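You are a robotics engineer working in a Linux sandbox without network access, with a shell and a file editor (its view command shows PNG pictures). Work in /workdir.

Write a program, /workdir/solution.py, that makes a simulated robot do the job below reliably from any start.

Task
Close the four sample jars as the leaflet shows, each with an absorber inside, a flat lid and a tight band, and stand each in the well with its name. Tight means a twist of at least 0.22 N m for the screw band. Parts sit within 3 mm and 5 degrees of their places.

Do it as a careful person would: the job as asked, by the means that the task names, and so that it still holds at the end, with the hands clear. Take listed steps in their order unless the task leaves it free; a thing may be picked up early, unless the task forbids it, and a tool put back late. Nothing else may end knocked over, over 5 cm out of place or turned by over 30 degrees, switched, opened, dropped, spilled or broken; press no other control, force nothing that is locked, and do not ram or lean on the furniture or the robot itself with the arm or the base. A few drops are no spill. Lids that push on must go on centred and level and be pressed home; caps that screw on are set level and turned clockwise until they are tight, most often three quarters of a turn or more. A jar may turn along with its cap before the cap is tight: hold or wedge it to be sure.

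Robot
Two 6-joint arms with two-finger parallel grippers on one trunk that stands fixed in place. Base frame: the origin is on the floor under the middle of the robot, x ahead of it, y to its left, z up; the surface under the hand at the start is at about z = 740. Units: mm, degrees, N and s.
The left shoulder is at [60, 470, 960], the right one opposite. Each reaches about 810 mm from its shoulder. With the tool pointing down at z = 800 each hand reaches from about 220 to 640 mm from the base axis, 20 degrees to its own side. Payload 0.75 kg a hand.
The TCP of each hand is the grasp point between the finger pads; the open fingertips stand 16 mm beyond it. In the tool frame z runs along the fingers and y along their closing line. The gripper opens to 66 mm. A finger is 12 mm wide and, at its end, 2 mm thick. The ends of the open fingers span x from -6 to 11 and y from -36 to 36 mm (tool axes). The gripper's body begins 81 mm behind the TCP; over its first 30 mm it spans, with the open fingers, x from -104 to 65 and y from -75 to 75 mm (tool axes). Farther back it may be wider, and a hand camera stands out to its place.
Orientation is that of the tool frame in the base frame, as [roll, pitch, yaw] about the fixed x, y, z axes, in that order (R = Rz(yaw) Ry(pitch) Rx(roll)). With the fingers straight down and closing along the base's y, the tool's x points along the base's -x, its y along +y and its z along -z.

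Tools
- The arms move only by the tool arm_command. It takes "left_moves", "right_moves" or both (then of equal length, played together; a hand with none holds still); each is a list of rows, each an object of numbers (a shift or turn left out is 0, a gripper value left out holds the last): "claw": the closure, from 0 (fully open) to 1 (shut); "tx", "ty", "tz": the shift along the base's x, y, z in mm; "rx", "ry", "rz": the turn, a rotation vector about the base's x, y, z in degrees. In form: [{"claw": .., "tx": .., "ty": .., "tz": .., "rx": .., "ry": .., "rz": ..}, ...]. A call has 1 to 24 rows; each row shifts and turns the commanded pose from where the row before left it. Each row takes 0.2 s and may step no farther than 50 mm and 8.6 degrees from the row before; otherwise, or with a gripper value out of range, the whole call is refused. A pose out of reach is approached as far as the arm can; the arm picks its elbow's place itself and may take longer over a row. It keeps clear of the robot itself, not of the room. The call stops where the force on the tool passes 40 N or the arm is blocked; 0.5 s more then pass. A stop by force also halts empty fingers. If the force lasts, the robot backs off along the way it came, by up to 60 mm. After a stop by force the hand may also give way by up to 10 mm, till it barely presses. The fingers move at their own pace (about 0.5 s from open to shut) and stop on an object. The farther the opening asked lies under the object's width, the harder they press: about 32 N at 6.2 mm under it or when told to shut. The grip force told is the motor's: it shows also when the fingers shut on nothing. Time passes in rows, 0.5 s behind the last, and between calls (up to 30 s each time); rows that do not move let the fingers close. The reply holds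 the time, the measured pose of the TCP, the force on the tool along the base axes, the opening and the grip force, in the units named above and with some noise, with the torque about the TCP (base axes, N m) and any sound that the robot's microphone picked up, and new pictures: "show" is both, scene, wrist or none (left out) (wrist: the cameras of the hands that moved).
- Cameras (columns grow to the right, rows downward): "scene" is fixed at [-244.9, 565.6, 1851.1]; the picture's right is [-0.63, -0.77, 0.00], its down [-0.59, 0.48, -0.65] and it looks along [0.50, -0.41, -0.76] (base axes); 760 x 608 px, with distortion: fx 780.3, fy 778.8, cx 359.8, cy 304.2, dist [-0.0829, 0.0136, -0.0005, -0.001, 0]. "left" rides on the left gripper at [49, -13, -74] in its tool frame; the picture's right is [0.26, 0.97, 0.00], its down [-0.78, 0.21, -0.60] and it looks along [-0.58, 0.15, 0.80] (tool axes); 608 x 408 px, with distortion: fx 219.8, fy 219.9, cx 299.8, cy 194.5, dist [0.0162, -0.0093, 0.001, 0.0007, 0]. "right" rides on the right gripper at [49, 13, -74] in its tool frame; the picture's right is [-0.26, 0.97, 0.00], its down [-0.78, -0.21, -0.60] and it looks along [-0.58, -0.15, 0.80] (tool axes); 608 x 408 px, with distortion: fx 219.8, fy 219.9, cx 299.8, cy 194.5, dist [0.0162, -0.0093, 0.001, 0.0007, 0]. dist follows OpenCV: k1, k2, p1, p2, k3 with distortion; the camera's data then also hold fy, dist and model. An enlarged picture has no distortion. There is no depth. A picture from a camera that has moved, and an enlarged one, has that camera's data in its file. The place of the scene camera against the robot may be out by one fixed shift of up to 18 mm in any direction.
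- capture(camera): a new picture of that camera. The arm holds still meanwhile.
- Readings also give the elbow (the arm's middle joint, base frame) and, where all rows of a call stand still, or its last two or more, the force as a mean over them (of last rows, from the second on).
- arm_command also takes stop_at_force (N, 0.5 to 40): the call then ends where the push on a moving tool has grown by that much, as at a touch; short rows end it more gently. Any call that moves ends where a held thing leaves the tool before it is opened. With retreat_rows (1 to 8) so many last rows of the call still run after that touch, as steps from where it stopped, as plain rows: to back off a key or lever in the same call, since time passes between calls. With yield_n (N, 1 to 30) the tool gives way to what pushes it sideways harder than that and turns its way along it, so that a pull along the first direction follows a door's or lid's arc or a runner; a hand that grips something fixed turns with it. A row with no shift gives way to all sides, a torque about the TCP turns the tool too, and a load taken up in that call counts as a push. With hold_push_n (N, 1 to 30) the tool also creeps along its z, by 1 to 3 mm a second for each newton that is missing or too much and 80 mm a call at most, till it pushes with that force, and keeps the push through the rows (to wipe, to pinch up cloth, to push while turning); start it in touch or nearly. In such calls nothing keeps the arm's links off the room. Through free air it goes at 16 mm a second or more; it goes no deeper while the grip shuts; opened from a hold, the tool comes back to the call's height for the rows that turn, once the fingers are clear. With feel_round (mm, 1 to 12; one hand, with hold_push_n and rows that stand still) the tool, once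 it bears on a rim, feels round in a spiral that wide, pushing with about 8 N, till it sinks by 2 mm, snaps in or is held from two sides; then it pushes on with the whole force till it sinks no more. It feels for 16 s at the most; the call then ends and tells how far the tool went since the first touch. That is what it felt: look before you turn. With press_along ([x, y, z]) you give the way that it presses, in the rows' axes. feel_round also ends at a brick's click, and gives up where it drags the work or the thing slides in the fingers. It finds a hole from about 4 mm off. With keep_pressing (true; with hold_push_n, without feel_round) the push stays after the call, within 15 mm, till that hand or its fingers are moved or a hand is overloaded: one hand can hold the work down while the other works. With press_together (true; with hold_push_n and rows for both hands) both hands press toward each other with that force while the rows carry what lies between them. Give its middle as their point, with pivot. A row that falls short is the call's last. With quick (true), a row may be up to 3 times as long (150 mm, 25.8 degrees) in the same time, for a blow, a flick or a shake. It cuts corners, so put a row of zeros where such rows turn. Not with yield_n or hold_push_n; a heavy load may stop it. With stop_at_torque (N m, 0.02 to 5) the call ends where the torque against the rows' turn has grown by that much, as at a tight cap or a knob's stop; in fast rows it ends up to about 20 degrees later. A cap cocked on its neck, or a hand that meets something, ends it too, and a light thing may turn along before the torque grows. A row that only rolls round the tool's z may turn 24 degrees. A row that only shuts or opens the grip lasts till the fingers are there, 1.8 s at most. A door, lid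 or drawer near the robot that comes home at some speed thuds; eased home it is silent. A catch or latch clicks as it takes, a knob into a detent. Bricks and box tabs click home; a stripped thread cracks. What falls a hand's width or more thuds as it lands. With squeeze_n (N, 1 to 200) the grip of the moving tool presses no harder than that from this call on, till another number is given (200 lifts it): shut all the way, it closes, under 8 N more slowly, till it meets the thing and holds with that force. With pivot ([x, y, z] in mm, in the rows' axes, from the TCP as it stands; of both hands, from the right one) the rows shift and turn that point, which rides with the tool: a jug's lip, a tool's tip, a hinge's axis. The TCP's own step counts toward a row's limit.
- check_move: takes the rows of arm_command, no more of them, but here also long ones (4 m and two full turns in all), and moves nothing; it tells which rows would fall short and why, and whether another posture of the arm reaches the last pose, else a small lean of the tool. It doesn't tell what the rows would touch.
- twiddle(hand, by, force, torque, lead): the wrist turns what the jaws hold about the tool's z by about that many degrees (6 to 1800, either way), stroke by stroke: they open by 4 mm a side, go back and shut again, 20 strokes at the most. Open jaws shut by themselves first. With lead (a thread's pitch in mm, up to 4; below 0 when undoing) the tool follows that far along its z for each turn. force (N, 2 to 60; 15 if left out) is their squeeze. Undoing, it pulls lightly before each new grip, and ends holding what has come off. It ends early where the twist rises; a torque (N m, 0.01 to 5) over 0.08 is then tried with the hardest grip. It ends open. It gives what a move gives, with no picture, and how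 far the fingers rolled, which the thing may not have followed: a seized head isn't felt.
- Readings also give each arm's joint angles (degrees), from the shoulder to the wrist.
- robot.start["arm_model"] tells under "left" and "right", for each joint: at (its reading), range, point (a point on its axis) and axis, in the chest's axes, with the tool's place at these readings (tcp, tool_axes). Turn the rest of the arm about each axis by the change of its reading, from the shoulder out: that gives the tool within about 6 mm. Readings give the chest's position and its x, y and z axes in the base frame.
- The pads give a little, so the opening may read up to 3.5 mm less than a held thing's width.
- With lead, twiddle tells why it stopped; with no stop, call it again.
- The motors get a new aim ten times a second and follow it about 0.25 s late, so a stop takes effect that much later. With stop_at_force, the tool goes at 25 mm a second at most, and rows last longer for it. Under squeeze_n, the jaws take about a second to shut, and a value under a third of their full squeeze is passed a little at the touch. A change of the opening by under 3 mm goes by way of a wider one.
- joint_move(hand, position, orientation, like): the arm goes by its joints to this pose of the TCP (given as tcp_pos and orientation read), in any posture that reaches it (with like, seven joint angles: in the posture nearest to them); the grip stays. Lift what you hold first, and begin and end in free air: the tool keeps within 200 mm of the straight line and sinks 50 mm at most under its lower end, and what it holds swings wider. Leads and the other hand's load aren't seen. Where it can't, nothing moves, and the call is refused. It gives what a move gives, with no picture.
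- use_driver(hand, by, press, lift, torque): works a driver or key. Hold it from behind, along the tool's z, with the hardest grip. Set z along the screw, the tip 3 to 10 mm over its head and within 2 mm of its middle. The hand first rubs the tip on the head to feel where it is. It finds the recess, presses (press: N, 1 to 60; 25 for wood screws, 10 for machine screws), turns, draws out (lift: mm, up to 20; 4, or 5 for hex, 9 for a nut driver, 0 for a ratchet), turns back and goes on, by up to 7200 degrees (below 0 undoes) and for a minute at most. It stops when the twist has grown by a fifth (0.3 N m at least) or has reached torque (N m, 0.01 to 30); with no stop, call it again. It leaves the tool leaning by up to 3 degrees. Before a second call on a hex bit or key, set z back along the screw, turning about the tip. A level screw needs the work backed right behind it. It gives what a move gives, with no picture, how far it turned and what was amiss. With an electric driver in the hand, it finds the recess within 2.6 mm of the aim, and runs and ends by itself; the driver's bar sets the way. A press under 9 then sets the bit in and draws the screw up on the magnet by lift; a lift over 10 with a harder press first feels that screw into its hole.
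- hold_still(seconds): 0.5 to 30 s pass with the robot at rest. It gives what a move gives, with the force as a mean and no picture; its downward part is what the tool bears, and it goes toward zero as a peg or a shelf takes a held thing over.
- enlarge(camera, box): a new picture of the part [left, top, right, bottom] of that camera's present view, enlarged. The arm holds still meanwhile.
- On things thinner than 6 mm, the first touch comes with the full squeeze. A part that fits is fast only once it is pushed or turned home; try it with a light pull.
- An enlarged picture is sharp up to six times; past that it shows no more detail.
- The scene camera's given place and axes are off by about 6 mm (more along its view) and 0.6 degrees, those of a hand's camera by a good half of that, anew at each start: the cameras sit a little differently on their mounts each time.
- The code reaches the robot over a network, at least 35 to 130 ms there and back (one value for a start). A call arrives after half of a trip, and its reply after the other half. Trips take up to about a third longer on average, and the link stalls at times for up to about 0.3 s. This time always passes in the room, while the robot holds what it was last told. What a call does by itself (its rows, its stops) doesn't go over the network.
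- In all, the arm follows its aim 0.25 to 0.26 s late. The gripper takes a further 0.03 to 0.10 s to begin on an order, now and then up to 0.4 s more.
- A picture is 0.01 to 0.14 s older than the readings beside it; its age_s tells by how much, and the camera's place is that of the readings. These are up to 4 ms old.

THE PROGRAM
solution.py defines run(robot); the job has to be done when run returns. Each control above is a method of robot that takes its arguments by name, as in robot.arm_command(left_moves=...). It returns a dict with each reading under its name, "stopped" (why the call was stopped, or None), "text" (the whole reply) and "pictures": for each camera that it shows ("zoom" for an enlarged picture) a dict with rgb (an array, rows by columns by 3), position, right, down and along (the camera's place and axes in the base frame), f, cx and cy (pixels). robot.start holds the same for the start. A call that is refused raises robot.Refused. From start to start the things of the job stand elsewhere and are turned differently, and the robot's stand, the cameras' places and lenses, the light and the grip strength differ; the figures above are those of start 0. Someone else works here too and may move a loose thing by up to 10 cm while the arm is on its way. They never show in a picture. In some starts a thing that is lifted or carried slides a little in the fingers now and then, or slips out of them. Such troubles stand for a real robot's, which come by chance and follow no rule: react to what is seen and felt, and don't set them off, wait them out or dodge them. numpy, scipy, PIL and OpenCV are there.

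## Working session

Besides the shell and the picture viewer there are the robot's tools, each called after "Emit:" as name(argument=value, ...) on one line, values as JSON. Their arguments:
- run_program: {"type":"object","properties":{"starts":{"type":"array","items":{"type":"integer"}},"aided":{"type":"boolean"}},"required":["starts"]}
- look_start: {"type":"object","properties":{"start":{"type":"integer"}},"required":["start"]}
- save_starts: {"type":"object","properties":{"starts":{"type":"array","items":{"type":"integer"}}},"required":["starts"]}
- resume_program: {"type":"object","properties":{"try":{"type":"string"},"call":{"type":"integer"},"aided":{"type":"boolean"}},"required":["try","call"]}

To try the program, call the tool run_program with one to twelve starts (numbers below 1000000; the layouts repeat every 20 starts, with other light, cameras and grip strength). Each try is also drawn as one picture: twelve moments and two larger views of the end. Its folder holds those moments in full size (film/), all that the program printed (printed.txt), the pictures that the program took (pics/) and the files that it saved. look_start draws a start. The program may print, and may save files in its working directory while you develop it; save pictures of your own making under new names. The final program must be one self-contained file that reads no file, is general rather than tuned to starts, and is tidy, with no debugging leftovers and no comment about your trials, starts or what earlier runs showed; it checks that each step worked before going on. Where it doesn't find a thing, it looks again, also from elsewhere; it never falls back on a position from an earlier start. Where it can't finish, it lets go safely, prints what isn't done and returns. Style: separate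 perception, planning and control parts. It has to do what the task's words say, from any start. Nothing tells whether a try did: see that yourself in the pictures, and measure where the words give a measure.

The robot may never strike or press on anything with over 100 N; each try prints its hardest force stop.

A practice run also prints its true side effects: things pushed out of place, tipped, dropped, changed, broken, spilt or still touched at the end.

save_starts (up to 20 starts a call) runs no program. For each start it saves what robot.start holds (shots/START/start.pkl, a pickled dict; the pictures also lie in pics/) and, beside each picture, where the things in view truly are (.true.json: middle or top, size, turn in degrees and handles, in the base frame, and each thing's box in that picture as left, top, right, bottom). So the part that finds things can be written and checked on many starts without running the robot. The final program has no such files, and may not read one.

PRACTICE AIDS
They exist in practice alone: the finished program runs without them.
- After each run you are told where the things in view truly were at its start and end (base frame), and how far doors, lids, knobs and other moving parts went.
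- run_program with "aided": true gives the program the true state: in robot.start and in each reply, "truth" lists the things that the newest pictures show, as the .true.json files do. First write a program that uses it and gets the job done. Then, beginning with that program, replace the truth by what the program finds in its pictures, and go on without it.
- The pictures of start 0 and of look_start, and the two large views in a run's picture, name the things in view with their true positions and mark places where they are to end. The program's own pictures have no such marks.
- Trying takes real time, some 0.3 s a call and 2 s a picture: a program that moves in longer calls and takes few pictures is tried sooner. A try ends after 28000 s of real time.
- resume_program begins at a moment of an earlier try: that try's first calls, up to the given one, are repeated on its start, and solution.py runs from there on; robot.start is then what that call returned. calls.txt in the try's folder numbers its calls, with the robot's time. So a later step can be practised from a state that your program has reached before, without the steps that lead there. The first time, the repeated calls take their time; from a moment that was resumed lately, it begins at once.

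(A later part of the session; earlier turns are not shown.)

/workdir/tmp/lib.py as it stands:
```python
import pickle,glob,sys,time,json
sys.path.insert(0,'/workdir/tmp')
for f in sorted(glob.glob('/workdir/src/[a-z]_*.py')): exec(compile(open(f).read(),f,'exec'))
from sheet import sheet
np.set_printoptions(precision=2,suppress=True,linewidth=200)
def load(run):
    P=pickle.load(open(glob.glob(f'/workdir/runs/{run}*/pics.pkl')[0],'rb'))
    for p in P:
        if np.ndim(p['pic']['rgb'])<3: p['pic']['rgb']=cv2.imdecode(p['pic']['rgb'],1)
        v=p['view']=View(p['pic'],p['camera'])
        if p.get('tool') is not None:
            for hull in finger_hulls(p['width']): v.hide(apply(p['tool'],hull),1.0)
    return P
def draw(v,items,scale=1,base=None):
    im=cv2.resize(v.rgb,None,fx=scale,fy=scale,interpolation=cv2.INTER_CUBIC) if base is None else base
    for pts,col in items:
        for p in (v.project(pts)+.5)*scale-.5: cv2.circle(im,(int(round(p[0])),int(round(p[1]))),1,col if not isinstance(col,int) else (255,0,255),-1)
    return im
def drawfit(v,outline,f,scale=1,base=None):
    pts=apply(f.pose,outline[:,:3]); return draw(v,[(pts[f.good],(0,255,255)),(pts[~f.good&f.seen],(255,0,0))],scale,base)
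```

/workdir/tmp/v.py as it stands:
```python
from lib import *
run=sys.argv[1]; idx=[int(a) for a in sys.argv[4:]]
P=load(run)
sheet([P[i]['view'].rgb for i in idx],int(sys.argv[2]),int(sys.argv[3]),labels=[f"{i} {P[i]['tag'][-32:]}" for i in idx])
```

```bash
cd /workdir; tail -1 runs/029_start*/o.txt; cat > tmp/o.sh <<'E'
#!/bin/bash
# o.sh run from-pattern [lines]
grep -v "joints allow" /workdir/runs/$1/o.txt | sed -e 's/array(//g; s/np.float64//g; s/None, //g; s/  */ /g; s/\.0,/,/g; s/\.0\]/]/g' | awk -v p="$2" 'f||$0~p{f=1;print}' | head -${3:-100} | cut -c1-200
E
chmod +x tmp/o.sh; tmp/o.sh 029_start5 "= add_band" 110
```

```text
===== add_band ['tomato'] call 471 real 675 cpu 37
pic 93 t=771 call=473 add_band/cover/examine/look_in
 seated ('lid', [408.2, 135.4, 809.3]), 'tilt', 0.2, 'q', 1.0) TRUE ([404, 128, 807], -90, 0)
pic 94 t=775 call=475 add_band/cover/choose/inspect
 near None TRUE ([413, -210, 762], 133, 0)
pic 95 t=778 call=477 add_band/cover/choose/inspect
 near ('band', [ 420.4, -202.2, 768.5]), 'tilt', 0.1, 'q', 0.9) TRUE ([413, -210, 762], 133, 0)
 grip 66.0 -> 65.8 at [ 417.97 -225.43 863.58] lean 15 F [-4.4 -2.3 2.8] q [ 31. 17. 108. 8. 45. -41.]
pic 96 t=786 call=482 add_band/cover/drop_on/pick
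 refit ('band', [ 419.3, -202.6, 768.5]), 'tilt', 0.2, 'q', 0.92) moved [-1.1 -0.4 0. ] TRUE ([413, -210, 762], 133, 0)
 trim [ 0.3 0.19 -0.02] F [ 6.6 1.7 -0.1]
 grip 0.0 -> 57.2 at [ 420.83 -206.15 776.15] lean 34 F [ 0.8 1.1 -0.2] q [ 23. 39. 96. 36. 59. -121.]
pic 97 t=801 call=491 add_band/cover/drop_on/bring_over/check_hold
 refit ('band', [408.2, 134.8, 839.9]), 'tilt', 0.5, 'q', 0.93) moved [-1.1 -1.4 0.1] TRUE ([405, 128, 833], 73, 0)
 held ('band', [408.2, 134.8, 839.9]), 'tilt', 0.5, 'q', 0.93) in tool [2.47 0.25 7.46] w 57.1
 trim [-0.18 -0.09 -2.68] F [ 2.1 5.8 -0.4]
 grip 66.0 -> 65.9 at [407.01 133.47 829.91] lean 34 F [ 7.7 14.2 0.8] q [61. 60. 42. -5. 46. 5.]
pic 98 t=816 call=503 add_band/cover/examine/look_in
pic 99 t=818 call=505 add_band/cover/examine/look_in
!! Setback: the tomato jar is not ready for its band.
 grip 66.0 -> 65.9 at [403.62 96.06 879.79] lean 31 F [-12.5 -20.1 -0.2] q [ 57. 51. 50. 8. 53. -21.]
pic 100 t=824 call=509 add_band/cover/examine/look_in
pic 101 t=827 call=511 add_band/cover/examine/look_in
!! Setback: the tomato jar is not ready for its band.
 grip 66.0 -> 65.9 at [403.68 95.53 877.84] lean 31 F [ -9. -13. 2.] q [ 57. 51. 51. 8. 52. -21.]
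pic 102 t=833 call=515 add_band/cover/examine/look_in
pic 103 t=836 call=517 add_band/cover/examine/look_in
!! Setback: the tomato jar is not ready for its band.
 grip 66.0 -> 65.9 at [403.78 96.25 877.9 ] lean 31 F [-10.4 -14.2 1.7] q [ 57. 51. 50. 8. 53. -21.]
pic 104 t=841 call=521 add_band/cover/examine/look_in
pic 105 t=844 call=523 add_band/cover/examine/look_in
!! Setback: the tomato jar is not ready for its band.
 grip 66.0 -> 65.9 at [404.36 96.2 877.1 ] lean 31 F [-12.4 -17.5 0.8] q [ 57. 51. 50. 8. 52. -21.]
===== add_band ['pumpkin'] call 525 real 741 cpu 45
pic 106 t=850 call=527 add_band/cover/examine/look_in
 seated ('lid', [318.5, 121.5, 809.4]), 'tilt', 0.1, 'q', 1.0) TRUE ([315, 114, 807], -61, 0)
pic 107 t=857 call=530 add_band/cover/choose/inspect
 near ('band', [ 402.9, -404.1, 754.9]), 'tilt', 0.1, 'q', 0.88) TRUE ([394, -409, 747], -101, 0)
pic 108 t=866 call=535 add_band/cover/drop_on/pick
 refit ('band', [ 402.7, -403.9, 754.4]), 'tilt', 0.1, 'q', 0.92) moved [-0.2 0.3 -0.5] TRUE ([394, -409, 747], -101, 0)
 trim [0.94 0.43 0.96] F [-1.4 1.2 -1.1]
 grip 0.0 -> 56.9 at [ 402.61 -404.77 764.48] lean 22 F [-7.8 0.6 -0.1] q [ -1. 26. 122. 32. 41. -119.]
pic 109 t=883 call=545 add_band/cover/drop_on/bring_over/check_hold
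 refit ('band', [321.4, 123.1, 844.3]), 'tilt', 0.1, 'q', 0.95) moved [-0.4 -0.3 0.2] TRUE ([318, 117, 838], -131, 0)
 held ('band', [321.4, 123.1, 844.3]), 'tilt', 0.1, 'q', 0.95) in tool [3.33 0.17 9.32] w 56.9
 trim [-0.27 -0.15 -2.27] F [ -4.1 -11.4 -1.6]
 grip 65.9 -> 66.0 at [318.6 120.5 832.57] lean 22 F [ 0.4 -0.7 0.2] q [68. 54. 50. -8. 56. 12.]
pic 110 t=893 call=552 add_band/cover/examine/look_in
 seated ('band', [318.7, 122. , 815.9]), 'tilt', 0.1, 'q', 0.97) TRUE ([315, 115, 809], -131, 0)
===== add_band ['spinach'] call 552 real 784 cpu 46
pic 111 t=895 call=554 add_band/cover/examine/look_in
 seated ('lid', [421.3, 43.1, 809.2]), 'tilt', 0.1, 'q', 1.0) TRUE ([417, 36, 807], -75, 0)
pic 112 t=898 call=556 add_band/cover/choose/inspect
 near ('band', [ 405.3, -106.7, 768.1]), 'tilt', 0.1, 'q', 0.92) TRUE ([399, -114, 762], 42, 0)
pic 113 t=903 call=559 add_band/cover/drop_on/pick
 refit ('band', [ 405.1, -106.8, 768.2]), 'tilt', 0.3, 'q', 0.92) moved [-0.3 -0.1 0. ] TRUE ([399, -114, 762], 42, 0)
 trim [-0.24 -0.22 0.21] F [5.1 3.8 0.6]
 grip 0.0 -> 57.5 at [ 404.88 -107.17 776.86] lean 16 F [-3.4 -4.2 0.8] q [ 44. 36. 96. 10. 37. -39.]
pic 114 t=916 call=568 add_band/cover/drop_on/bring_over/check_hold
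 refit ('band', [422.6, 43.8, 841.3]), 'tilt', 0.5, 'q', 0.96) moved [-0.5 -0.7 0.3] TRUE ([419, 37, 834], 27, 0)
 held ('band', [422.6, 43.8, 841.3]), 'tilt', 0.5, 'q', 0.96) in tool [2.85 0.07 7.92] w 57.5
 trim [ 0.11 0.1 -4.02] F [11.2 14.2 0.9]
 grip 66.0 -> 65.8 at [421.62 43.62 829.09] lean 17 F [ 8.7 12.4 0.3] q [56. 54. 49. -3. 62. -2.]
pic 115 t=926 call=576 add_band/cover/examine/look_in
 seated ('band', [420.9, 43. , 815.8]), 'tilt', 0.3, 'q', 0.98) TRUE ([417, 36, 809], 27, 0)
===== add_band ['beet'] call 576 real 816 cpu 48
pic 116 t=929 call=578 add_band/cover/examine/look_in
 seated ('lid', [335. , 31.1, 809.6]), 'tilt', 0.3, 'q', 1.0) TRUE ([331, 24, 807], -43, 0)
pic 117 t=934 call=581 add_band/cover/choose/inspect
 near ('band', [ 316. , -207.5, 754.5]), 'tilt', 0.1, 'q', 0.76) TRUE ([309, -214, 747], -8, 0)
pic 118 t=938 call=584 add_band/cover/drop_on/pick
 refit ('band', [ 315.9, -207.4, 752.9]), 'tilt', 0.1, 'q', 0.95) moved [-0.1 0.1 -1.6] TRUE ([309, -214, 747], -8, 0)
 trim [0.8 0.45 1.52] F [-4.7 -6.2 -0.8]
 grip 0.0 -> 57.6 at [ 318.13 -204.12 763.09] lean 4 F [-1.8 -0.2 0.5] q [ 47. 25. 120. -4. 32. 4.]
pic 119 t=952 call=593 add_band/cover/drop_on/bring_over/check_hold
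 refit ('band', [334.9, 32.1, 838.3]), 'tilt', 0.5, 'q', 0.93) moved [0.2 0.1 0.2] TRUE ([331, 26, 832], 7, 0)
 held ('band', [334.9, 32.1, 838.3]), 'tilt', 0.5, 'q', 0.93) in tool [ 4.41 -0.14 9.63] w 57.6
 trim [ 0.08 -0.37 -3.11] F [ 5.4 10.6 -0.8]
 grip 66.0 -> 65.9 at [336.61 33.69 831.49] lean 4 F [ 6.2 12.3 0.3] q [62. 51. 54. -5. 74. 5.]
pic 120 t=969 call=605 add_band/cover/examine/look_in
pic 121 t=973 call=607 add_band/cover/examine/look_in
 seated ('band', [335.8, 31.9, 818.6]), 'tilt', 9.5, 'q', 0.96) TRUE ([331, 24, 812], 6, 9)
!! Setback: the beet jar is not ready for its band.
 grip 66.0 -> 65.9 at [345.1 19.02 886.02] lean 15 F [-3.8 -4.3 1.2] q [ 57. 41. 63. 8. 69. -50.]
pic 122 t=979 call=611 add_band/cover/examine/look_in
pic 123 t=983 call=613 add_band/cover/examine/look_in
!! Setback: the beet jar is not ready for its band.
 grip 66.0 -> 65.9 at [346.41 18.84 885.02] lean 15 F [-2. -3.5 2. ] q [ 57. 41. 63. 8. 69. -51.]
pic 124 t=990 call=617 add_band/cover/examine/look_in
pic 125 t=993 call=619 add_band/cover/examine/look_in
 seated ('band', [335.8, 32.1, 818.6]), 'tilt', 9.5, 'q', 0.94) TRUE ([331, 24, 812], 6, 9)
!! Setback: the beet jar is not ready for its band.
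 grip 66.0 -> 65.9 at [345.66 18.62 885.43] lean 15 F [-5.8 -7.5 0.5] q [ 57. 41. 64. 8. 69. -51.]
pic 126 t=1000 call=623 add_band/cover/examine/look_in
pic 127 t=1003 call=625 add_band/cover/examine/look_in
 seated ('band', [335.4, 31.1, 818.6]), 'tilt', 6.8, 'q', 0.65) TRUE ([331, 24, 812], 6, 9)
!! Setback: the beet jar is not ready for its band.
 grip 66.0 -> 65.9 at [344.94 18.63 884.91] lean 15 F [ -8.5 -12.5 0.3] q [ 57. 41. 64. 8. 69. -51.]
===== <lambda> [] call 627 real 882 cpu 56
pic 128 t=1015 call=630 look_at_holder
 holder ([363.2, 79. , 766.2]), -80.7, 125, (0.89)) TRUE ([358, 75, 753], -81, 0)
===== tighten ['spinach'] call 630 real 887 cpu 56
pic 129 t=1017 call=632 tighten/examine/look_in
 seated ('band', [422.5, 41.6, 816.5]), 'tilt', 0.2, 'q', 0.99) TRUE ([417, 36, 809], 27, 0)
pic 130 t=1023 call=635 tighten
 refit ('band', [420.5, 42.1, 815.9]), 'tilt', 0.2, 'q', 0.9) moved [-2. 0.5 -0.7] TRUE ([417, 36, 809], 27, 0)
 trim [0.62 0.16 4.85] F [ 11.5 -13.2 7.9]
 grip 0.0 -> 0.1 at [420.63 42.91 827.92] lean 0 F [-9.2 12.5 0.2] q [ 51. 51. 54. 1. 76. 132.]
!! Setback: the fingers missed the band.
 grip 66.0 -> 33.4 at [420.74 42.51 827.92] lean 0 F [ 0.9 -0.8 5.4] q [ 51. 51. 53. 0. 76. 132.]tail: option used in invalid context -- 1
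```

```bash
cd /workdir; for r in runs/029*; do tail -n1 $r/o.txt; done; tmp/o.sh 029_start5 "fingers missed the band" 75; cd tmp; python v.py 029_start5 3 500 97 98 99 119 120 121 129 130 131
```

```text
end real 1225 cpu 99 calls 733 pics 163
end real 1187 cpu 95 calls 796 pics 179
end real 1172 cpu 71 calls 731 pics 156
!! Setback: the fingers missed the band.
 grip 66.0 -> 33.4 at [420.74 42.51 827.92] lean 0 F [ 0.9 -0.8 5.4] q [ 51. 51. 53. 0. 76. 132.]
pic 131 t=1047 call=645 tighten/examine/look_in
pic 132 t=1050 call=647 tighten/examine/look_in
!! Setback: the band on the spinach jar is not tight.
 grip 66.0 -> 34.1 at [412.8 48.07 881.22] lean 15 F [-9.5 13.8 -2.7] q [ 55. 38. 69. -12. 64. 50.]
pic 133 t=1057 call=651 tighten/examine/look_in
pic 134 t=1060 call=653 tighten/examine/look_in
!! Setback: the band on the spinach jar is not tight.
 grip 66.0 -> 35.1 at [413.61 47.58 882.42] lean 15 F [-11.3 16.6 -2.3] q [ 55. 38. 69. -12. 65. 50.]
pic 135 t=1067 call=657 tighten/examine/look_in
pic 136 t=1070 call=659 tighten/examine/look_in
!! Setback: the band on the spinach jar is not tight.
 grip 66.0 -> 35.8 at [412.29 47.67 883.8 ] lean 15 F [-8. 13.9 -1.9] q [ 55. 37. 69. -12. 64. 50.]
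===== tighten ['pumpkin'] call 661 real 958 cpu 60
pic 137 t=1077 call=663 tighten/examine/look_in
 seated ('band', [320.6, 121.1, 816.1]), 'tilt', 1.7, 'q', 0.65) TRUE ([320, 117, 877], -112, 13)
 text 664 stops so far: 1, the hardest at 40 N | stopped in row 22 (left hand): the force on the tool passed its limit at 40 N (the readings are from after the stop); the commanded pose is now the mea
!! Setback: the left arm stopped: stopped in row 22 (left hand): the force on the tool passed its limit at 40 N (the readings are from after the stop); the commanded pose is now the measured one.
 text 665 stops so far: 1, the hardest at 40 N
 grip 66.0 -> 36.1 at [329.77 111.56 896.13] lean 6 F [ 3. -3.9 3.1] q [ 54. 20. 96. 1. 58. 123.]
 text 666 stops so far: 1, the hardest at 40 N
 text 667 stops so far: 1, the hardest at 40 N
 text 668 stops so far: 1, the hardest at 40 N
pic 138 t=1096 call=669 tighten/examine/look_in
 seated ('band', [324.4, 120.5, 817. ]), 'tilt', 5.1, 'q', 0.65) TRUE ([319, 117, 811], -135, 4)
 text 670 stops so far: 2, the hardest at 40 N | stopped in row 23 (left hand): the force on the tool passed its limit at 40 N (the readings are from after the stop); the commanded pose is now the mea
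!! Setback: the left arm stopped: stopped in row 23 (left hand): the force on the tool passed its limit at 40 N (the readings are from after the stop); the commanded pose is now the measured one.
 text 671 stops so far: 2, the hardest at 40 N
 grip 66.0 -> 36.7 at [334.24 113.61 896.25] lean 6 F [-0.3 -0.8 2.1] q [ 53. 20. 95. 1. 59. 126.]
 text 672 stops so far: 2, the hardest at 40 N
 text 673 stops so far: 2, the hardest at 40 N
 text 674 stops so far: 2, the hardest at 40 N
pic 139 t=1115 call=675 tighten/examine/look_in
 seated ('band', [322.1, 118.8, 815.7]), 'tilt', 1.3, 'q', 0.68) TRUE ([318, 118, 880], -113, 21)
 text 676 stops so far: 3, the hardest at 40 N | stopped in row 21 (left hand): the force on the tool passed its limit at 40 N (the readings are from after the stop); the commanded pose is now the mea
!! Setback: the left arm stopped: stopped in row 21 (left hand): the force on the tool passed its limit at 40 N (the readings are from after the stop); the commanded pose is now the measured one.
 text 677 stops so far: 3, the hardest at 40 N
 grip 66.0 -> 37.2 at [333.42 113.6 896.63] lean 7 F [ 5.8 -6.8 4.1] q [ 53. 19. 96. 0. 57. 114.]
 text 678 stops so far: 3, the hardest at 40 N
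 text 679 stops so far: 3, the hardest at 40 N
 text 680 stops so far: 3, the hardest at 40 N
pic 140 t=1134 call=681 tighten/examine/look_in
 seated ('band', [323.3, 119.7, 816.7]), 'tilt', 3.7, 'q', 0.62) TRUE ([318, 120, 877], -113, 20)
 text 682 stops so far: 4, the hardest at 40 N | stopped in row 22 (left hand): the force on the tool passed its limit at 40 N (the readings are from after the stop); the commanded pose is now the mea
!! Setback: the left arm stopped: stopped in row 22 (left hand): the force on the tool passed its limit at 40 N (the readings are from after the stop); the commanded pose is now the measured one.
 text 683 stops so far: 4, the hardest at 40 N
 grip 66.0 -> 37.3 at [335.93 112.92 896.85] lean 7 F [ 4.1 -5.5 3.1] q [ 53. 20. 96. 0. 58. 121.]
 text 684 stops so far: 4, the hardest at 40 N
 text 685 stops so far: 4, the hardest at 40 N
===== return_holder [] call 685 real 1086 cpu 62
 text 686 stops so far: 4, the hardest at 40 N
pic 141 t=1152 call=687 return_holder/look_at_holder
 holder None TRUE ([359, 75, 753], -81, 0)
 text 688 stops so far: 4, the hardest at 40 N
pic 142 t=1155 call=689 return_holder/look_at_holder
 holder None TRUE ([359, 75, 753], -81, 0)
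 text 690 stops so far: 4, the hardest at 40 N
pic 143 t=1159 call=691 return_holder/look_at_holder
 holder ([362.8, 78.1, 767.2]), -80.8, 171, (0.74)) TRUE ([359, 75, 753], -81, 0)
 text 692 stops so far: 4, the hardest at 40 N
 text 693 heard: thud, thud | stops so far: 4, the hardest at 40 N
 text 694 stops so far: 4, the hardest at 40 N
 text 695 stops so far: 4, the hardest at 40 N
 text 696 stops so far: 4, the hardest at 40 N
 text 697 stops so far: 4, the hardest at 40 N
 text 698 stops so far: 4, the hardest at 40 N
pic 144 t=1180 call=699 return_holder/look_at_holder
 holder None TRUE ([418, 65, 753], -82, 0)
 text 700 stops so far: 4, the hardest at 40 N
pic 145 t=1183 call=701 return_holder/look_at_holder
 holder None TRUE ([418, 65, 753], -82, 0)
 text 702 stops so far: 4, the hardest at 40 N
pic 146 t=1186 call=703 return_holder/look_at_holder
 holder None TRUE ([418, 65, 753], -82, 0)
```

View /workdir/tmp/a.png

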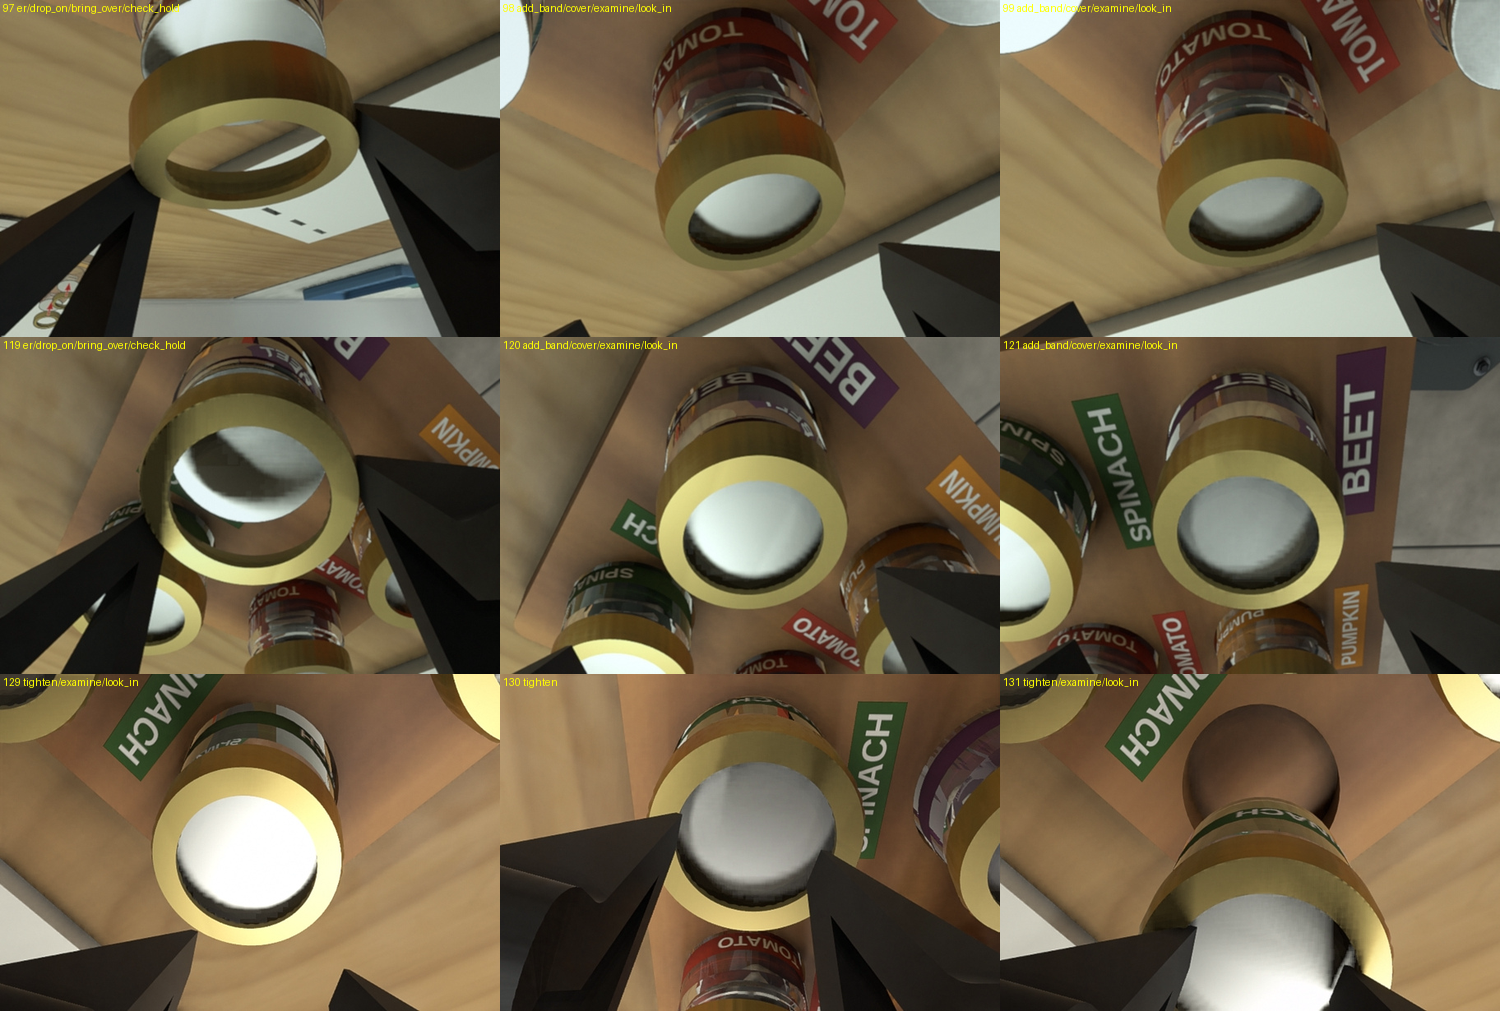

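```bash
cd /workdir; tmp/o.sh 029_start12 "= add_sachet" 200 | grep -v "^pic.*pick\|inspect\|trim" | head -120
```

```text
===== add_sachet ['pumpkin'] call 270 real 457 cpu 31
 near ('sachet', [504. , 263.4, 768. ]), 'tilt', 0, 'q', 0.8) TRUE ([502, 258, 760], -80, 90)
 grip 40.0 -> 39.8 at [473.08 255.28 873.93] lean 20 F [12.2 -7.9 -4.1] q [ 32. 20. 102. -14. 45. 59.]
 near ('sachet', [503.8, 263.1, 768. ]), 'tilt', 0, 'q', 0.8) TRUE ([502, 258, 760], -80, 90)
 refit ('sachet', [503.8, 263.1, 768. ]), 'tilt', 0, 'q', 0.8) moved [-0.3 -0.3 0. ] TRUE ([502, 258, 760], -80, 90)
 grip 0.0 -> 24.1 at [503.16 263.08 779.07] lean 20 F [ 0.9 0.2 -0.2] q [ 29. 34. 100. -19. 33. 63.]
 held ('sachet', [406.5, 33.8, 837.9]), 'tilt', 35.1, 'q', 0.8) in tool [ 3.29 0. 10.58] w 24.1
 grip 33.1 -> 33.7 at [401.77 32.01 823.03] lean 55 F [-5.5 15.5 2. ] q [ 68. 58. 57. -50. 83. 121.]
pic 61 t=493 call=294 add_sachet/look_in
!! area 643.75
===== add_sachet ['tomato'] call 294 real 485 cpu 32
 near ('sachet', [494.3, 318.3, 768. ]), 'tilt', 0, 'q', 0.8) TRUE ([493, 313, 760], -80, 90)
 grip 40.0 -> 40.3 at [463.17 314.01 871.41] lean 20 F [13.4 -7. -3.3] q [ 25. 15. 111. -14. 40. 56.]
 near ('sachet', [494.1, 318.1, 768. ]), 'tilt', 0, 'q', 0.8) TRUE ([493, 313, 760], -80, 90)
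 refit ('sachet', [494.1, 318.1, 768. ]), 'tilt', 0, 'q', 0.8) moved [-0.1 -0.2 0. ] TRUE ([493, 313, 760], -80, 90)
 grip 0.0 -> 24.4 at [494.36 318.52 779.34] lean 20 F [ 2.4 -0.6 0.2] q [ 23. 30. 108. -20. 28. 59.]
 held ('sachet', [327.7, 34.6, 838.3]), 'tilt', 34.7, 'q', 0.8) in tool [ 4.17 0. 10.55] w 24.4
 grip 33.4 -> 32.4 at [333.17 35.68 821.68] lean 55 F [ 2.8 -2.1 1.9] q [ 39. 55. 64. 56. 88. -120.]
pic 64 t=533 call=316 add_sachet/look_in
!! area 628.75
===== add_sachet ['beet'] call 316 real 513 cpu 33
 near ('sachet', [484.6, 373.7, 768. ]), 'tilt', 0, 'q', 0.8) TRUE ([483, 368, 760], -80, 90)
 grip 40.0 -> 40.5 at [451.28 368.69 871.85] lean 20 F [ 8.5 -2.4 -5.2] q [ 18. 9. 119. -11. 36. 46.]
 near ('sachet', [484.1, 373.3, 768. ]), 'tilt', 0, 'q', 0.8) TRUE ([483, 368, 760], -80, 90)
 refit ('sachet', [484.1, 373.3, 768. ]), 'tilt', 0, 'q', 0.8) moved [-0.5 -0.4 0. ] TRUE ([483, 368, 760], -80, 90)
 grip 0.0 -> 24.3 at [483.98 373.54 780.25] lean 20 F [ 3.4 -0.5 2.4] q [ 15. 26. 115. -19. 23. 52.]
 held ('sachet', [402.1, 125.8, 836.6]), 'tilt', 35, 'q', 0.8) in tool [ 4.1 0. 11.55] w 24.3
 grip 33.3 -> 33.5 at [400.73 118.34 821.47] lean 55 F [-0.3 0.1 0.9] q [ 61. 58. 58. -39. 98. 135.]
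pic 67 t=574 call=338 add_sachet/look_in
!! area 650.5
===== add_sachet ['spinach'] call 338 real 540 cpu 34
 near ('sachet', [474.6, 428.4, 768. ]), 'tilt', 0, 'q', 0.8) TRUE ([474, 423, 760], -80, 90)
 grip 40.0 -> 40.3 at [441.97 423.4 870.6 ] lean 20 F [12.3 -2.8 -3.9] q [ 9. 6. 124. -7. 32. 34.]
 near ('sachet', [474.6, 428.5, 768. ]), 'tilt', 0, 'q', 0.8) TRUE ([474, 423, 760], -80, 90)
 refit ('sachet', [474.6, 428.5, 768. ]), 'tilt', 0, 'q', 0.8) moved [0. 0.1 0. ] TRUE ([474, 423, 760], -80, 90)
 grip 0.0 -> 24.7 at [473.26 427.17 779.97] lean 20 F [ 0.5 -0.5 0.6] q [ 7. 23. 121. -15. 18. 41.]
 held ('sachet', [322.3, 124. , 836.9]), 'tilt', 34.6, 'q', 0.8) in tool [ 2.58 0. 11.8 ] w 24.4
 grip 33.8 -> 31.0 at [330.72 122.48 821.41] lean 55 F [15.4 -8.2 3.1] q [ 37. 58. 58. 38. 109. -139.]
pic 70 t=615 call=359 add_sachet/look_in
!! area 686.25
===== <lambda> [] call 359 real 568 cpu 35
pic 71 t=623 call=362 look_at_holder
 holder ([372.5, 78.4, 765.3]), 93.7, 154, (0.97)) TRUE ([371, 75, 753], 94, 0)
===== add_lid ['beet'] call 362 real 573 cpu 35
pic 72 t=625 call=364 add_lid/cover/examine/look_in
 seated ('jar', 'beet', [404.8, 127.2, 783.6]), 'tilt', 0.2, 'q', 0.82) TRUE ([404, 123, 779], 40, 0)
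 near ('lid', [ 494.5, -160.6, 767.6]), 'tilt', 0, 'q', 1.0) TRUE ([490, -166, 766], -86, 0)
 refit ('lid', [ 494. , -162.5, 770.6]), 'tilt', 0.7, 'q', 0.91) moved [-0.5 -2. 2.9] TRUE ([490, -166, 766], -86, 0)
 grip 0.0 -> 50.8 at [ 492.82 -165.22 780.43] lean 34 F [0.2 0.3 0.3] q [ 24. 43. 89. 44. 46. -95.]
pic 75 t=652 call=379 add_lid/cover/drop_on/bring_over/check_hold
 refit ('lid', [403.8, 127.3, 828.7]), 'tilt', 0.3, 'q', 0.95) moved [-0.1 -0.2 -0.1] TRUE ([404, 124, 828], -115, 1)
 held ('lid', [403.8, 127.3, 828.7]), 'tilt', 0.3, 'q', 0.95) in tool [ 3.55 -0.01 9.66] w 50.8
 grip 59.8 -> 59.9 at [403.15 125.68 825.27] lean 33 F [ -7.2 -12.5 -0.9] q [60. 59. 45. -3. 45. 4.]
pic 76 t=663 call=387 add_lid/cover/examine/look_in
 seated ('lid', [402.2, 131.6, 809.1]), 'tilt', 7.1, 'q', 1.0) TRUE ([401, 127, 809], -115, 8)
 grip 66.0 -> 65.7 at [391.23 98.56 892.09] lean 24 F [-3.2 -5.4 -6.6] q [60. 54. 39. -2. 65. 3.]
 refit ('lid', [402.2, 130.5, 810.2]), 'tilt', 7.3, 'q', 0.99) moved [-0.1 -1. 1.1] TRUE ([401, 127, 809], -115, 8)
 grip 0.0 -> 55.8 at [401.67 124.8 820.26] lean 37 F [2.8 3.5 1.9] q [58. 57. 52. 9. 36. -3.]
!! Setback: the fingers missed the lid.
 grip 66.0 -> 66.1 at [401.66 124.8 820.76] lean 37 F [1.5 3. 1.6] q [58. 57. 52. 9. 36. -3.]
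pic 78 t=682 call=398 add_lid/cover/examine/look_in
 seated ('lid', [399.3, 128.2, 814.9]), 'tilt', 6.7, 'q', 0.87) TRUE ([400, 128, 809], -113, 8)
 refit ('lid', [399.2, 127.9, 813.9]), 'tilt', 6.7, 'q', 0.83) moved [-0.1 -0.3 -1. ] TRUE ([400, 128, 809], -113, 8)
 grip 0.0 -> 8.0 at [411.56 117.02 828.01] lean 35 F [7.6 1.6 1.9] q [57. 57. 49. 8. 42. -2.]
!! Setback: the fingers missed the lid.
 grip 66.0 -> 65.8 at [412.69 115.43 827.09] lean 35 F [-5.5 -9.5 -0.5] q [57. 57. 50. 8. 41. -2.]
pic 80 t=702 call=408 add_lid/cover/examine/look_in
 seated ('jar', 'beet', [403.5, 127.1, 783.7]), 'tilt', 0.2, 'q', 0.83) TRUE ([403, 123, 779], 47, 0)
 near ('lid', [ 502.4, -249.3, 768.4]), 'tilt', 0, 'q', 1.0) TRUE ([497, -255, 766], -86, 0)
 refit ('lid', [ 501.8, -250.6, 770.5]), 'tilt', 0.6, 'q', 0.86) moved [-0.5 -1.3 2.1] TRUE ([497, -255, 766], -86, 0)
 grip 0.0 -> 50.8 at [ 502.64 -254.52 782.2 ] lean 34 F [-5.9 -0.4 -0.6] q [ 13. 44. 85. 38. 61. -112.]
pic 83 t=730 call=424 add_lid/cover/drop_on/bring_over/check_hold
 refit ('lid', [403.5, 125.3, 825.6]), 'tilt', 0.3, 'q', 0.98) moved [-0. 0.1 0.2] TRUE ([403, 122, 825], -131, 2)
 held ('lid', [403.5, 125.3, 825.6]), 'tilt', 0.3, 'q', 0.98) in tool [ 3.15 0.09 11.8 ] w 50.8
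 grip 59.8 -> 59.7 at [401.41 123.15 825.23] lean 33 F [ -7.5 -11.6 -0.4] q [60. 58. 47. -2. 44. 3.]
pic 84 t=744 call=432 add_lid/cover/examine/look_in
 seated ('lid', [404.6, 128. , 807.4]), 'tilt', 0.2, 'q', 0.99) TRUE ([404, 123, 807], -130, 0)
===== add_lid ['spinach'] call 432 real 662 cpu 38
pic 85 t=745 call=434 add_lid/cover/examine/look_in
 seated ('jar', 'spinach', [316.8, 120.9, 780.9]), 'tilt', 0.3, 'q', 0.74) TRUE ([316, 117, 779], -162, 0)
 near ('lid', [ 510.2, -338. , 769.1]), 'tilt', 0, 'q', 1.0) TRUE ([504, -343, 766], -86, 0)
 grip 66.0 -> 65.6 at [ 516.34 -338.59 874.07] lean 0 F [16.4 4.7 -3.2] q [16. 30. 84. -2. 68. 3.]
 refit ('lid', [ 509.8, -338. , 770.6]), 'tilt', 0.4, 'q', 1.0) moved [-0.3 -0. 1.5] TRUE ([504, -343, 766], -86, 0)
 grip 0.0 -> 50.9 at [ 508.84 -339.43 782.59] lean 22 F [0. 0.7 0.8] q [ 9. 32. 105. 29. 34. -72.]
pic 88 t=773 call=450 add_lid/cover/drop_on/bring_over/check_hold
 refit ('lid', [316.6, 121.7, 830.6]), 'tilt', 0.7, 'q', 0.98) moved [ 0.1 -0.4 1.3] TRUE ([316, 119, 830], -71, 1)
 held ('lid', [316.6, 121.7, 830.6]), 'tilt', 0.7, 'q', 0.98) in tool [ 2.8 -0.19 10.37] w 50.9
 grip 59.9 -> 59.9 at [316.02 118.99 823.81] lean 22 F [ 3.6 10.5 0. ] q [66. 55. 50. 1. 55. -8.]
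pic 89 t=783 call=457 add_lid/cover/examine/look_in
 seated ('lid', [313.8, 125.1, 808.5]), 'tilt', 7.2, 'q', 1.0) TRUE ([313, 122, 809], -79, 8)
 force 458 [13.4 30.5 0.1] add_lid/cover/drop_on/pick/grip/send
 grip 66.0 -> 65.6 at [312.66 103.22 897.31] lean 16 F [13.4 30.5 0.1] q [66. 51. 42. -2. 72. 3.]
 refit ('lid', [314.2, 124.6, 809. ]), 'tilt', 7.3, 'q', 0.98) moved [ 0.4 -0.4 0.5] TRUE ([313, 122, 809], -79, 8)
 grip 0.0 -> 54.9 at [316. 122.56 820.3 ] lean 27 F [-0.7 -1.8 1.2] q [ 64. 54. 55. 11. 49. -13.]
!! Setback: the fingers missed the lid.
 grip 66.0 -> 65.9 at [316.1 122.56 820.3 ] lean 27 F [-1.1 -0.3 1.6] q [ 64. 54. 55. 11. 49. -13.]
pic 91 t=805 call=470 add_lid/cover/examine/look_in
 seated ('lid', [312.8, 125.2, 808.8]), 'tilt', 7.5, 'q', 0.99) TRUE ([312, 122, 809], -79, 8)
 refit ('lid', [312.7, 124.6, 809.1]), 'tilt', 7.5, 'q', 1.0) moved [-0.1 -0.6 0.2] TRUE ([312, 122, 809], -79, 8)
 grip 0.0 -> 55.6 at [315.03 121.52 819.33] lean 27 F [ -4.9 -12.8 -0.4] q [ 64. 54. 55. 12. 49. -15.]
!! Setback: the fingers missed the lid.
 grip 66.0 -> 65.9 at [314.41 121.04 819.11] lean 27 F [ -6.5 -12.8 -1.5] q [ 64. 54. 55. 12. 50. -15.]
pic 93 t=826 call=482 add_lid/cover/examine/look_in
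 seated ('lid', [312. , 119. , 817.7]), 'tilt', 11.2, 'q', 0.91) TRUE ([312, 122, 809], -80, 8)
 refit ('lid', [312.2, 117.4, 815.8]), 'tilt', 12.1, 'q', 0.84) moved [ 0.2 -1.6 -1.9] TRUE ([312, 122, 809], -80, 8)
 grip 0.0 -> 7.4 at [322.18 111.92 829.23] lean 24 F [8.5 6.3 2.5] q [63. 53. 54. 9. 53. 4.]
!! Setback: the fingers missed the lid.
 grip 66.0 -> 65.9 at [322.96 111.33 828.4 ] lean 24 F [-3.2 -7.2 -0.7] q [63. 53. 54. 9. 53. 4.]
pic 95 t=844 call=492 add_lid/cover/examine/look_in
 seated ('jar', 'spinach', [316.2, 120.3, 781.7]), 'tilt', 1.5, 'q', 0.83) TRUE ([315, 117, 779], -163, 0)
 near ('lid', [ 405.9, -168.3, 767.2]), 'tilt', 0, 'q', 1.0) TRUE ([401, -173, 766], -86, 0)
 refit ('lid', [ 405.8, -168.6, 769. ]), 'tilt', 0.2, 'q', 1.0) moved [-0.1 -0.3 1.7] TRUE ([401, -173, 766], -86, 0)
 grip 0.0 -> 51.0 at [ 405.92 -169.11 780.67] lean 22 F [-3.4 -1.9 -0.7] q [ 35. 30. 110. 29. 28. -63.]
pic 98 t=867 call=506 add_lid/cover/drop_on/bring_over/check_hold
 refit ('lid', [316.2, 121.1, 830.5]), 'tilt', 2, 'q', 0.97) moved [-0.1 -0.4 0.9] TRUE ([315, 118, 830], -85, 1)
 held ('lid', [316.2, 121.1, 830.5]), 'tilt', 2, 'q', 0.97) in tool [ 4.11 -0.03 10. ] w 51.0
 grip 60.0 -> 59.9 at [316.98 121.06 827.79] lean 21 F [ -9.8 -18.6 0.4] q [66. 56. 47. 2. 58. -8.]
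pic 99 t=875 call=512 add_lid/cover/examine/look_in
 seated ('lid', [316.2, 121.5, 806.6]), 'tilt', 0.3, 'q', 0.99) TRUE ([315, 118, 807], -85, 0)
===== add_lid ['pumpkin'] call 512 real 764 cpu 42
```

```bash
cd /workdir; tmp/o.sh 029_start1 "= survey" 400 | awk '/^survey/{n++} {print}' | grep -v "trim\|'lid'\|'band'\|'sachet'" | head -75
```

```text
===== survey [] call 34 real 92 cpu 6
pic 15 t=79 call=37 survey
pic 16 t=82 call=39 survey
pic 17 t=85 call=41 survey
pic 18 t=87 call=43 survey
pic 19 t=90 call=45 survey
pic 20 t=94 call=48 survey
pic 21 t=97 call=50 survey
pic 22 t=100 call=52 survey
pic 23 t=102 call=54 survey
survey 
 ('jar', 'pumpkin', [313.9, 325.8, 781. ]), 'tilt', 0, 'q', 0.78) 
 ('jar', 'tomato', [598. , 175.8, 781. ]), 'tilt', 0, 'q', 0.84) 
 ('jar', 'spinach', [426.4, 319.3, 781. ]), 'tilt', 0, 'q', 0.84) 
 ('jar', 'beet', [458.7, 507.3, 781. ]), 'tilt', 0, 'q', 0.58) 
===== fetch_holder [] call 54 real 140 cpu 18
pic 24 t=119 call=57 fetch_holder
 holder ([415.1, 80.5, 766.2]), 70.1, 460, (0.89)) TRUE ([411, 80, 753], 70, 0)
pic 25 t=123 call=59 fetch_holder/look_at_holder
 holder ([416.1, 81.3, 766.2]), 70.2, 407, (0.91)) TRUE ([411, 80, 753], 70, 0)
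 grip 52.0 -> 52.3 at [414.38 80.81 907.37] lean 0 F [-16.8 17.9 -2.9] q [49. 38. 62. -2. 80. -4.]
 grip 0.0 -> 33.9 at [370.63 96.86 773.64] lean 0 F [-5.4 6.2 4.5] q [51. 41. 85. -2. 55. 27.]
 grip 50.0 -> 49.6 at [325.9 94.38 773.82] lean 0 F [ 7.3 -9.4 -7.4] q [56. 37. 93. -2. 51. 32.]
pic 26 t=142 call=70 fetch_holder/look_at_holder
 holder ([374.7, 80.6, 766.5]), 70.9, 387, (0.91)) TRUE ([370, 80, 753], 71, 0)
===== <lambda> [] call 70 real 170 cpu 21
pic 27 t=144 call=72 look_at_holder
 holder ([374.6, 80.7, 766.5]), 71, 382, (0.9)) TRUE ([370, 80, 753], 71, 0)
===== stand_jar ['pumpkin'] call 72 real 172 cpu 21
pic 28 t=147 call=74 stand_jar/choose/inspect
 near ('jar', 'pumpkin', [317.7, 340.6, 773.8]), 'tilt', 0.2, 'q', 0.96) TRUE ([315, 340, 769], -98, 0)
 grip 66.0 -> 65.3 at [318.41 325.16 884.1 ] lean 0 F [10.4 -6.1 -2. ] q [ 30. -1. 127. -2. 55. -4.]
pic 29 t=152 call=78 stand_jar/pick
 refit ('jar', 'pumpkin', [317.9, 340.6, 774.5]), 'tilt', 0.1, 'q', 0.97) moved [ 0.2 -0. 0.7] TRUE ([315, 340, 769], -98, 0)
 grip 0.0 -> 54.8 at [321.56 339.21 786.24] lean 0 F [ 4.3 -0.6 -0.1] q [ 28. 14. 133. -2. 33. -6.]
pic 30 t=166 call=86 stand_jar/bring_over/check_hold
 refit ('jar', 'pumpkin', [393.9, 23.4, 818.3]), 'tilt', 0.7, 'q', 0.99) moved [-0.8 -0.3 -0.4] TRUE ([389, 22, 812], -113, 0)
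 held ('jar', 'pumpkin', [393.9, 23.4, 818.3]), 'tilt', 0.7, 'q', 0.99) in tool [ 4.24 -0.8 12.08] w 54.8
pic 31 t=168 call=88 stand_jar/insert/check_hold
 refit ('jar', 'pumpkin', [394.1, 25. , 808.8]), 'tilt', 0, 'q', 0.99) moved [0.1 0.2 0. ] TRUE ([389, 24, 802], -113, 0)
 held ('jar', 'pumpkin', [394.1, 25. , 808.8]), 'tilt', 0, 'q', 0.99) in tool [ 4.33 -0.58 12.04] w 54.8
pic 32 t=168 call=89 stand_jar/insert
 holder ([375.4, 80.9, 767. ]), 71, 172, (0.92)) TRUE ([370, 80, 753], 71, 0)
 sink True [-0.09 0.24 -0.05]
 grip 63.8 -> 64.3 at [399.17 22.38 797.67] lean 1 F [-6.1 6.6 2.7] q [54. 53. 55. -2. 72. 4.]
pic 33 t=201 call=112 stand_jar/examine/look_in
 seated ('jar', 'pumpkin', [395.3, 25.6, 785.7]), 'tilt', 0.1, 'q', 0.92) TRUE ([390, 24, 779], -113, 0)
===== stand_jar ['beet'] call 112 real 233 cpu 22
pic 34 t=206 call=114 stand_jar/choose/inspect
 near None TRUE ([474, 520, 778], 27, 30)
pic 35 t=208 call=116 stand_jar/choose/inspect
 near None TRUE ([474, 520, 778], 27, 30)
pic 36 t=210 call=118 stand_jar/choose/inspect
pic 37 t=216 call=120 stand_jar/choose/survey
pic 38 t=219 call=122 stand_jar/choose/survey
pic 39 t=222 call=124 stand_jar/choose/survey
pic 40 t=225 call=126 stand_jar/choose/survey
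pic 41 t=227 call=128 stand_jar/choose/survey
survey 
 ('jar', 'spinach', [426.4, 319.3, 781. ]), 'tilt', 0, 'q', 0.84) 
 ('jar', 'tomato', [598.2, 176. , 781. ]), 'tilt', 0, 'q', 0.85) 
 ('jar', 'beet', [459.3, 507.4, 781. ]), 'tilt', 0, 'q', 0.57) 
pic 42 t=236 call=130 stand_jar/choose/inspect
 near None TRUE ([474, 520, 778], 27, 30)
pic 43 t=239 call=132 stand_jar/choose/inspect
 near None TRUE ([474, 520, 778], 27, 30)
pic 44 t=241 call=134 stand_jar/choose/inspect
pic 45 t=246 call=136 stand_jar/choose/survey
pic 46 t=249 call=138 stand_jar/choose/survey
pic 47 t=252 call=140 stand_jar/choose/survey
pic 48 t=255 call=142 stand_jar/choose/survey
pic 49 t=257 call=144 stand_jar/choose/survey
pic 50 t=262 call=147 stand_jar/choose/survey
pic 51 t=265 call=149 stand_jar/choose/survey
pic 52 t=268 call=151 stand_jar/choose/survey
```

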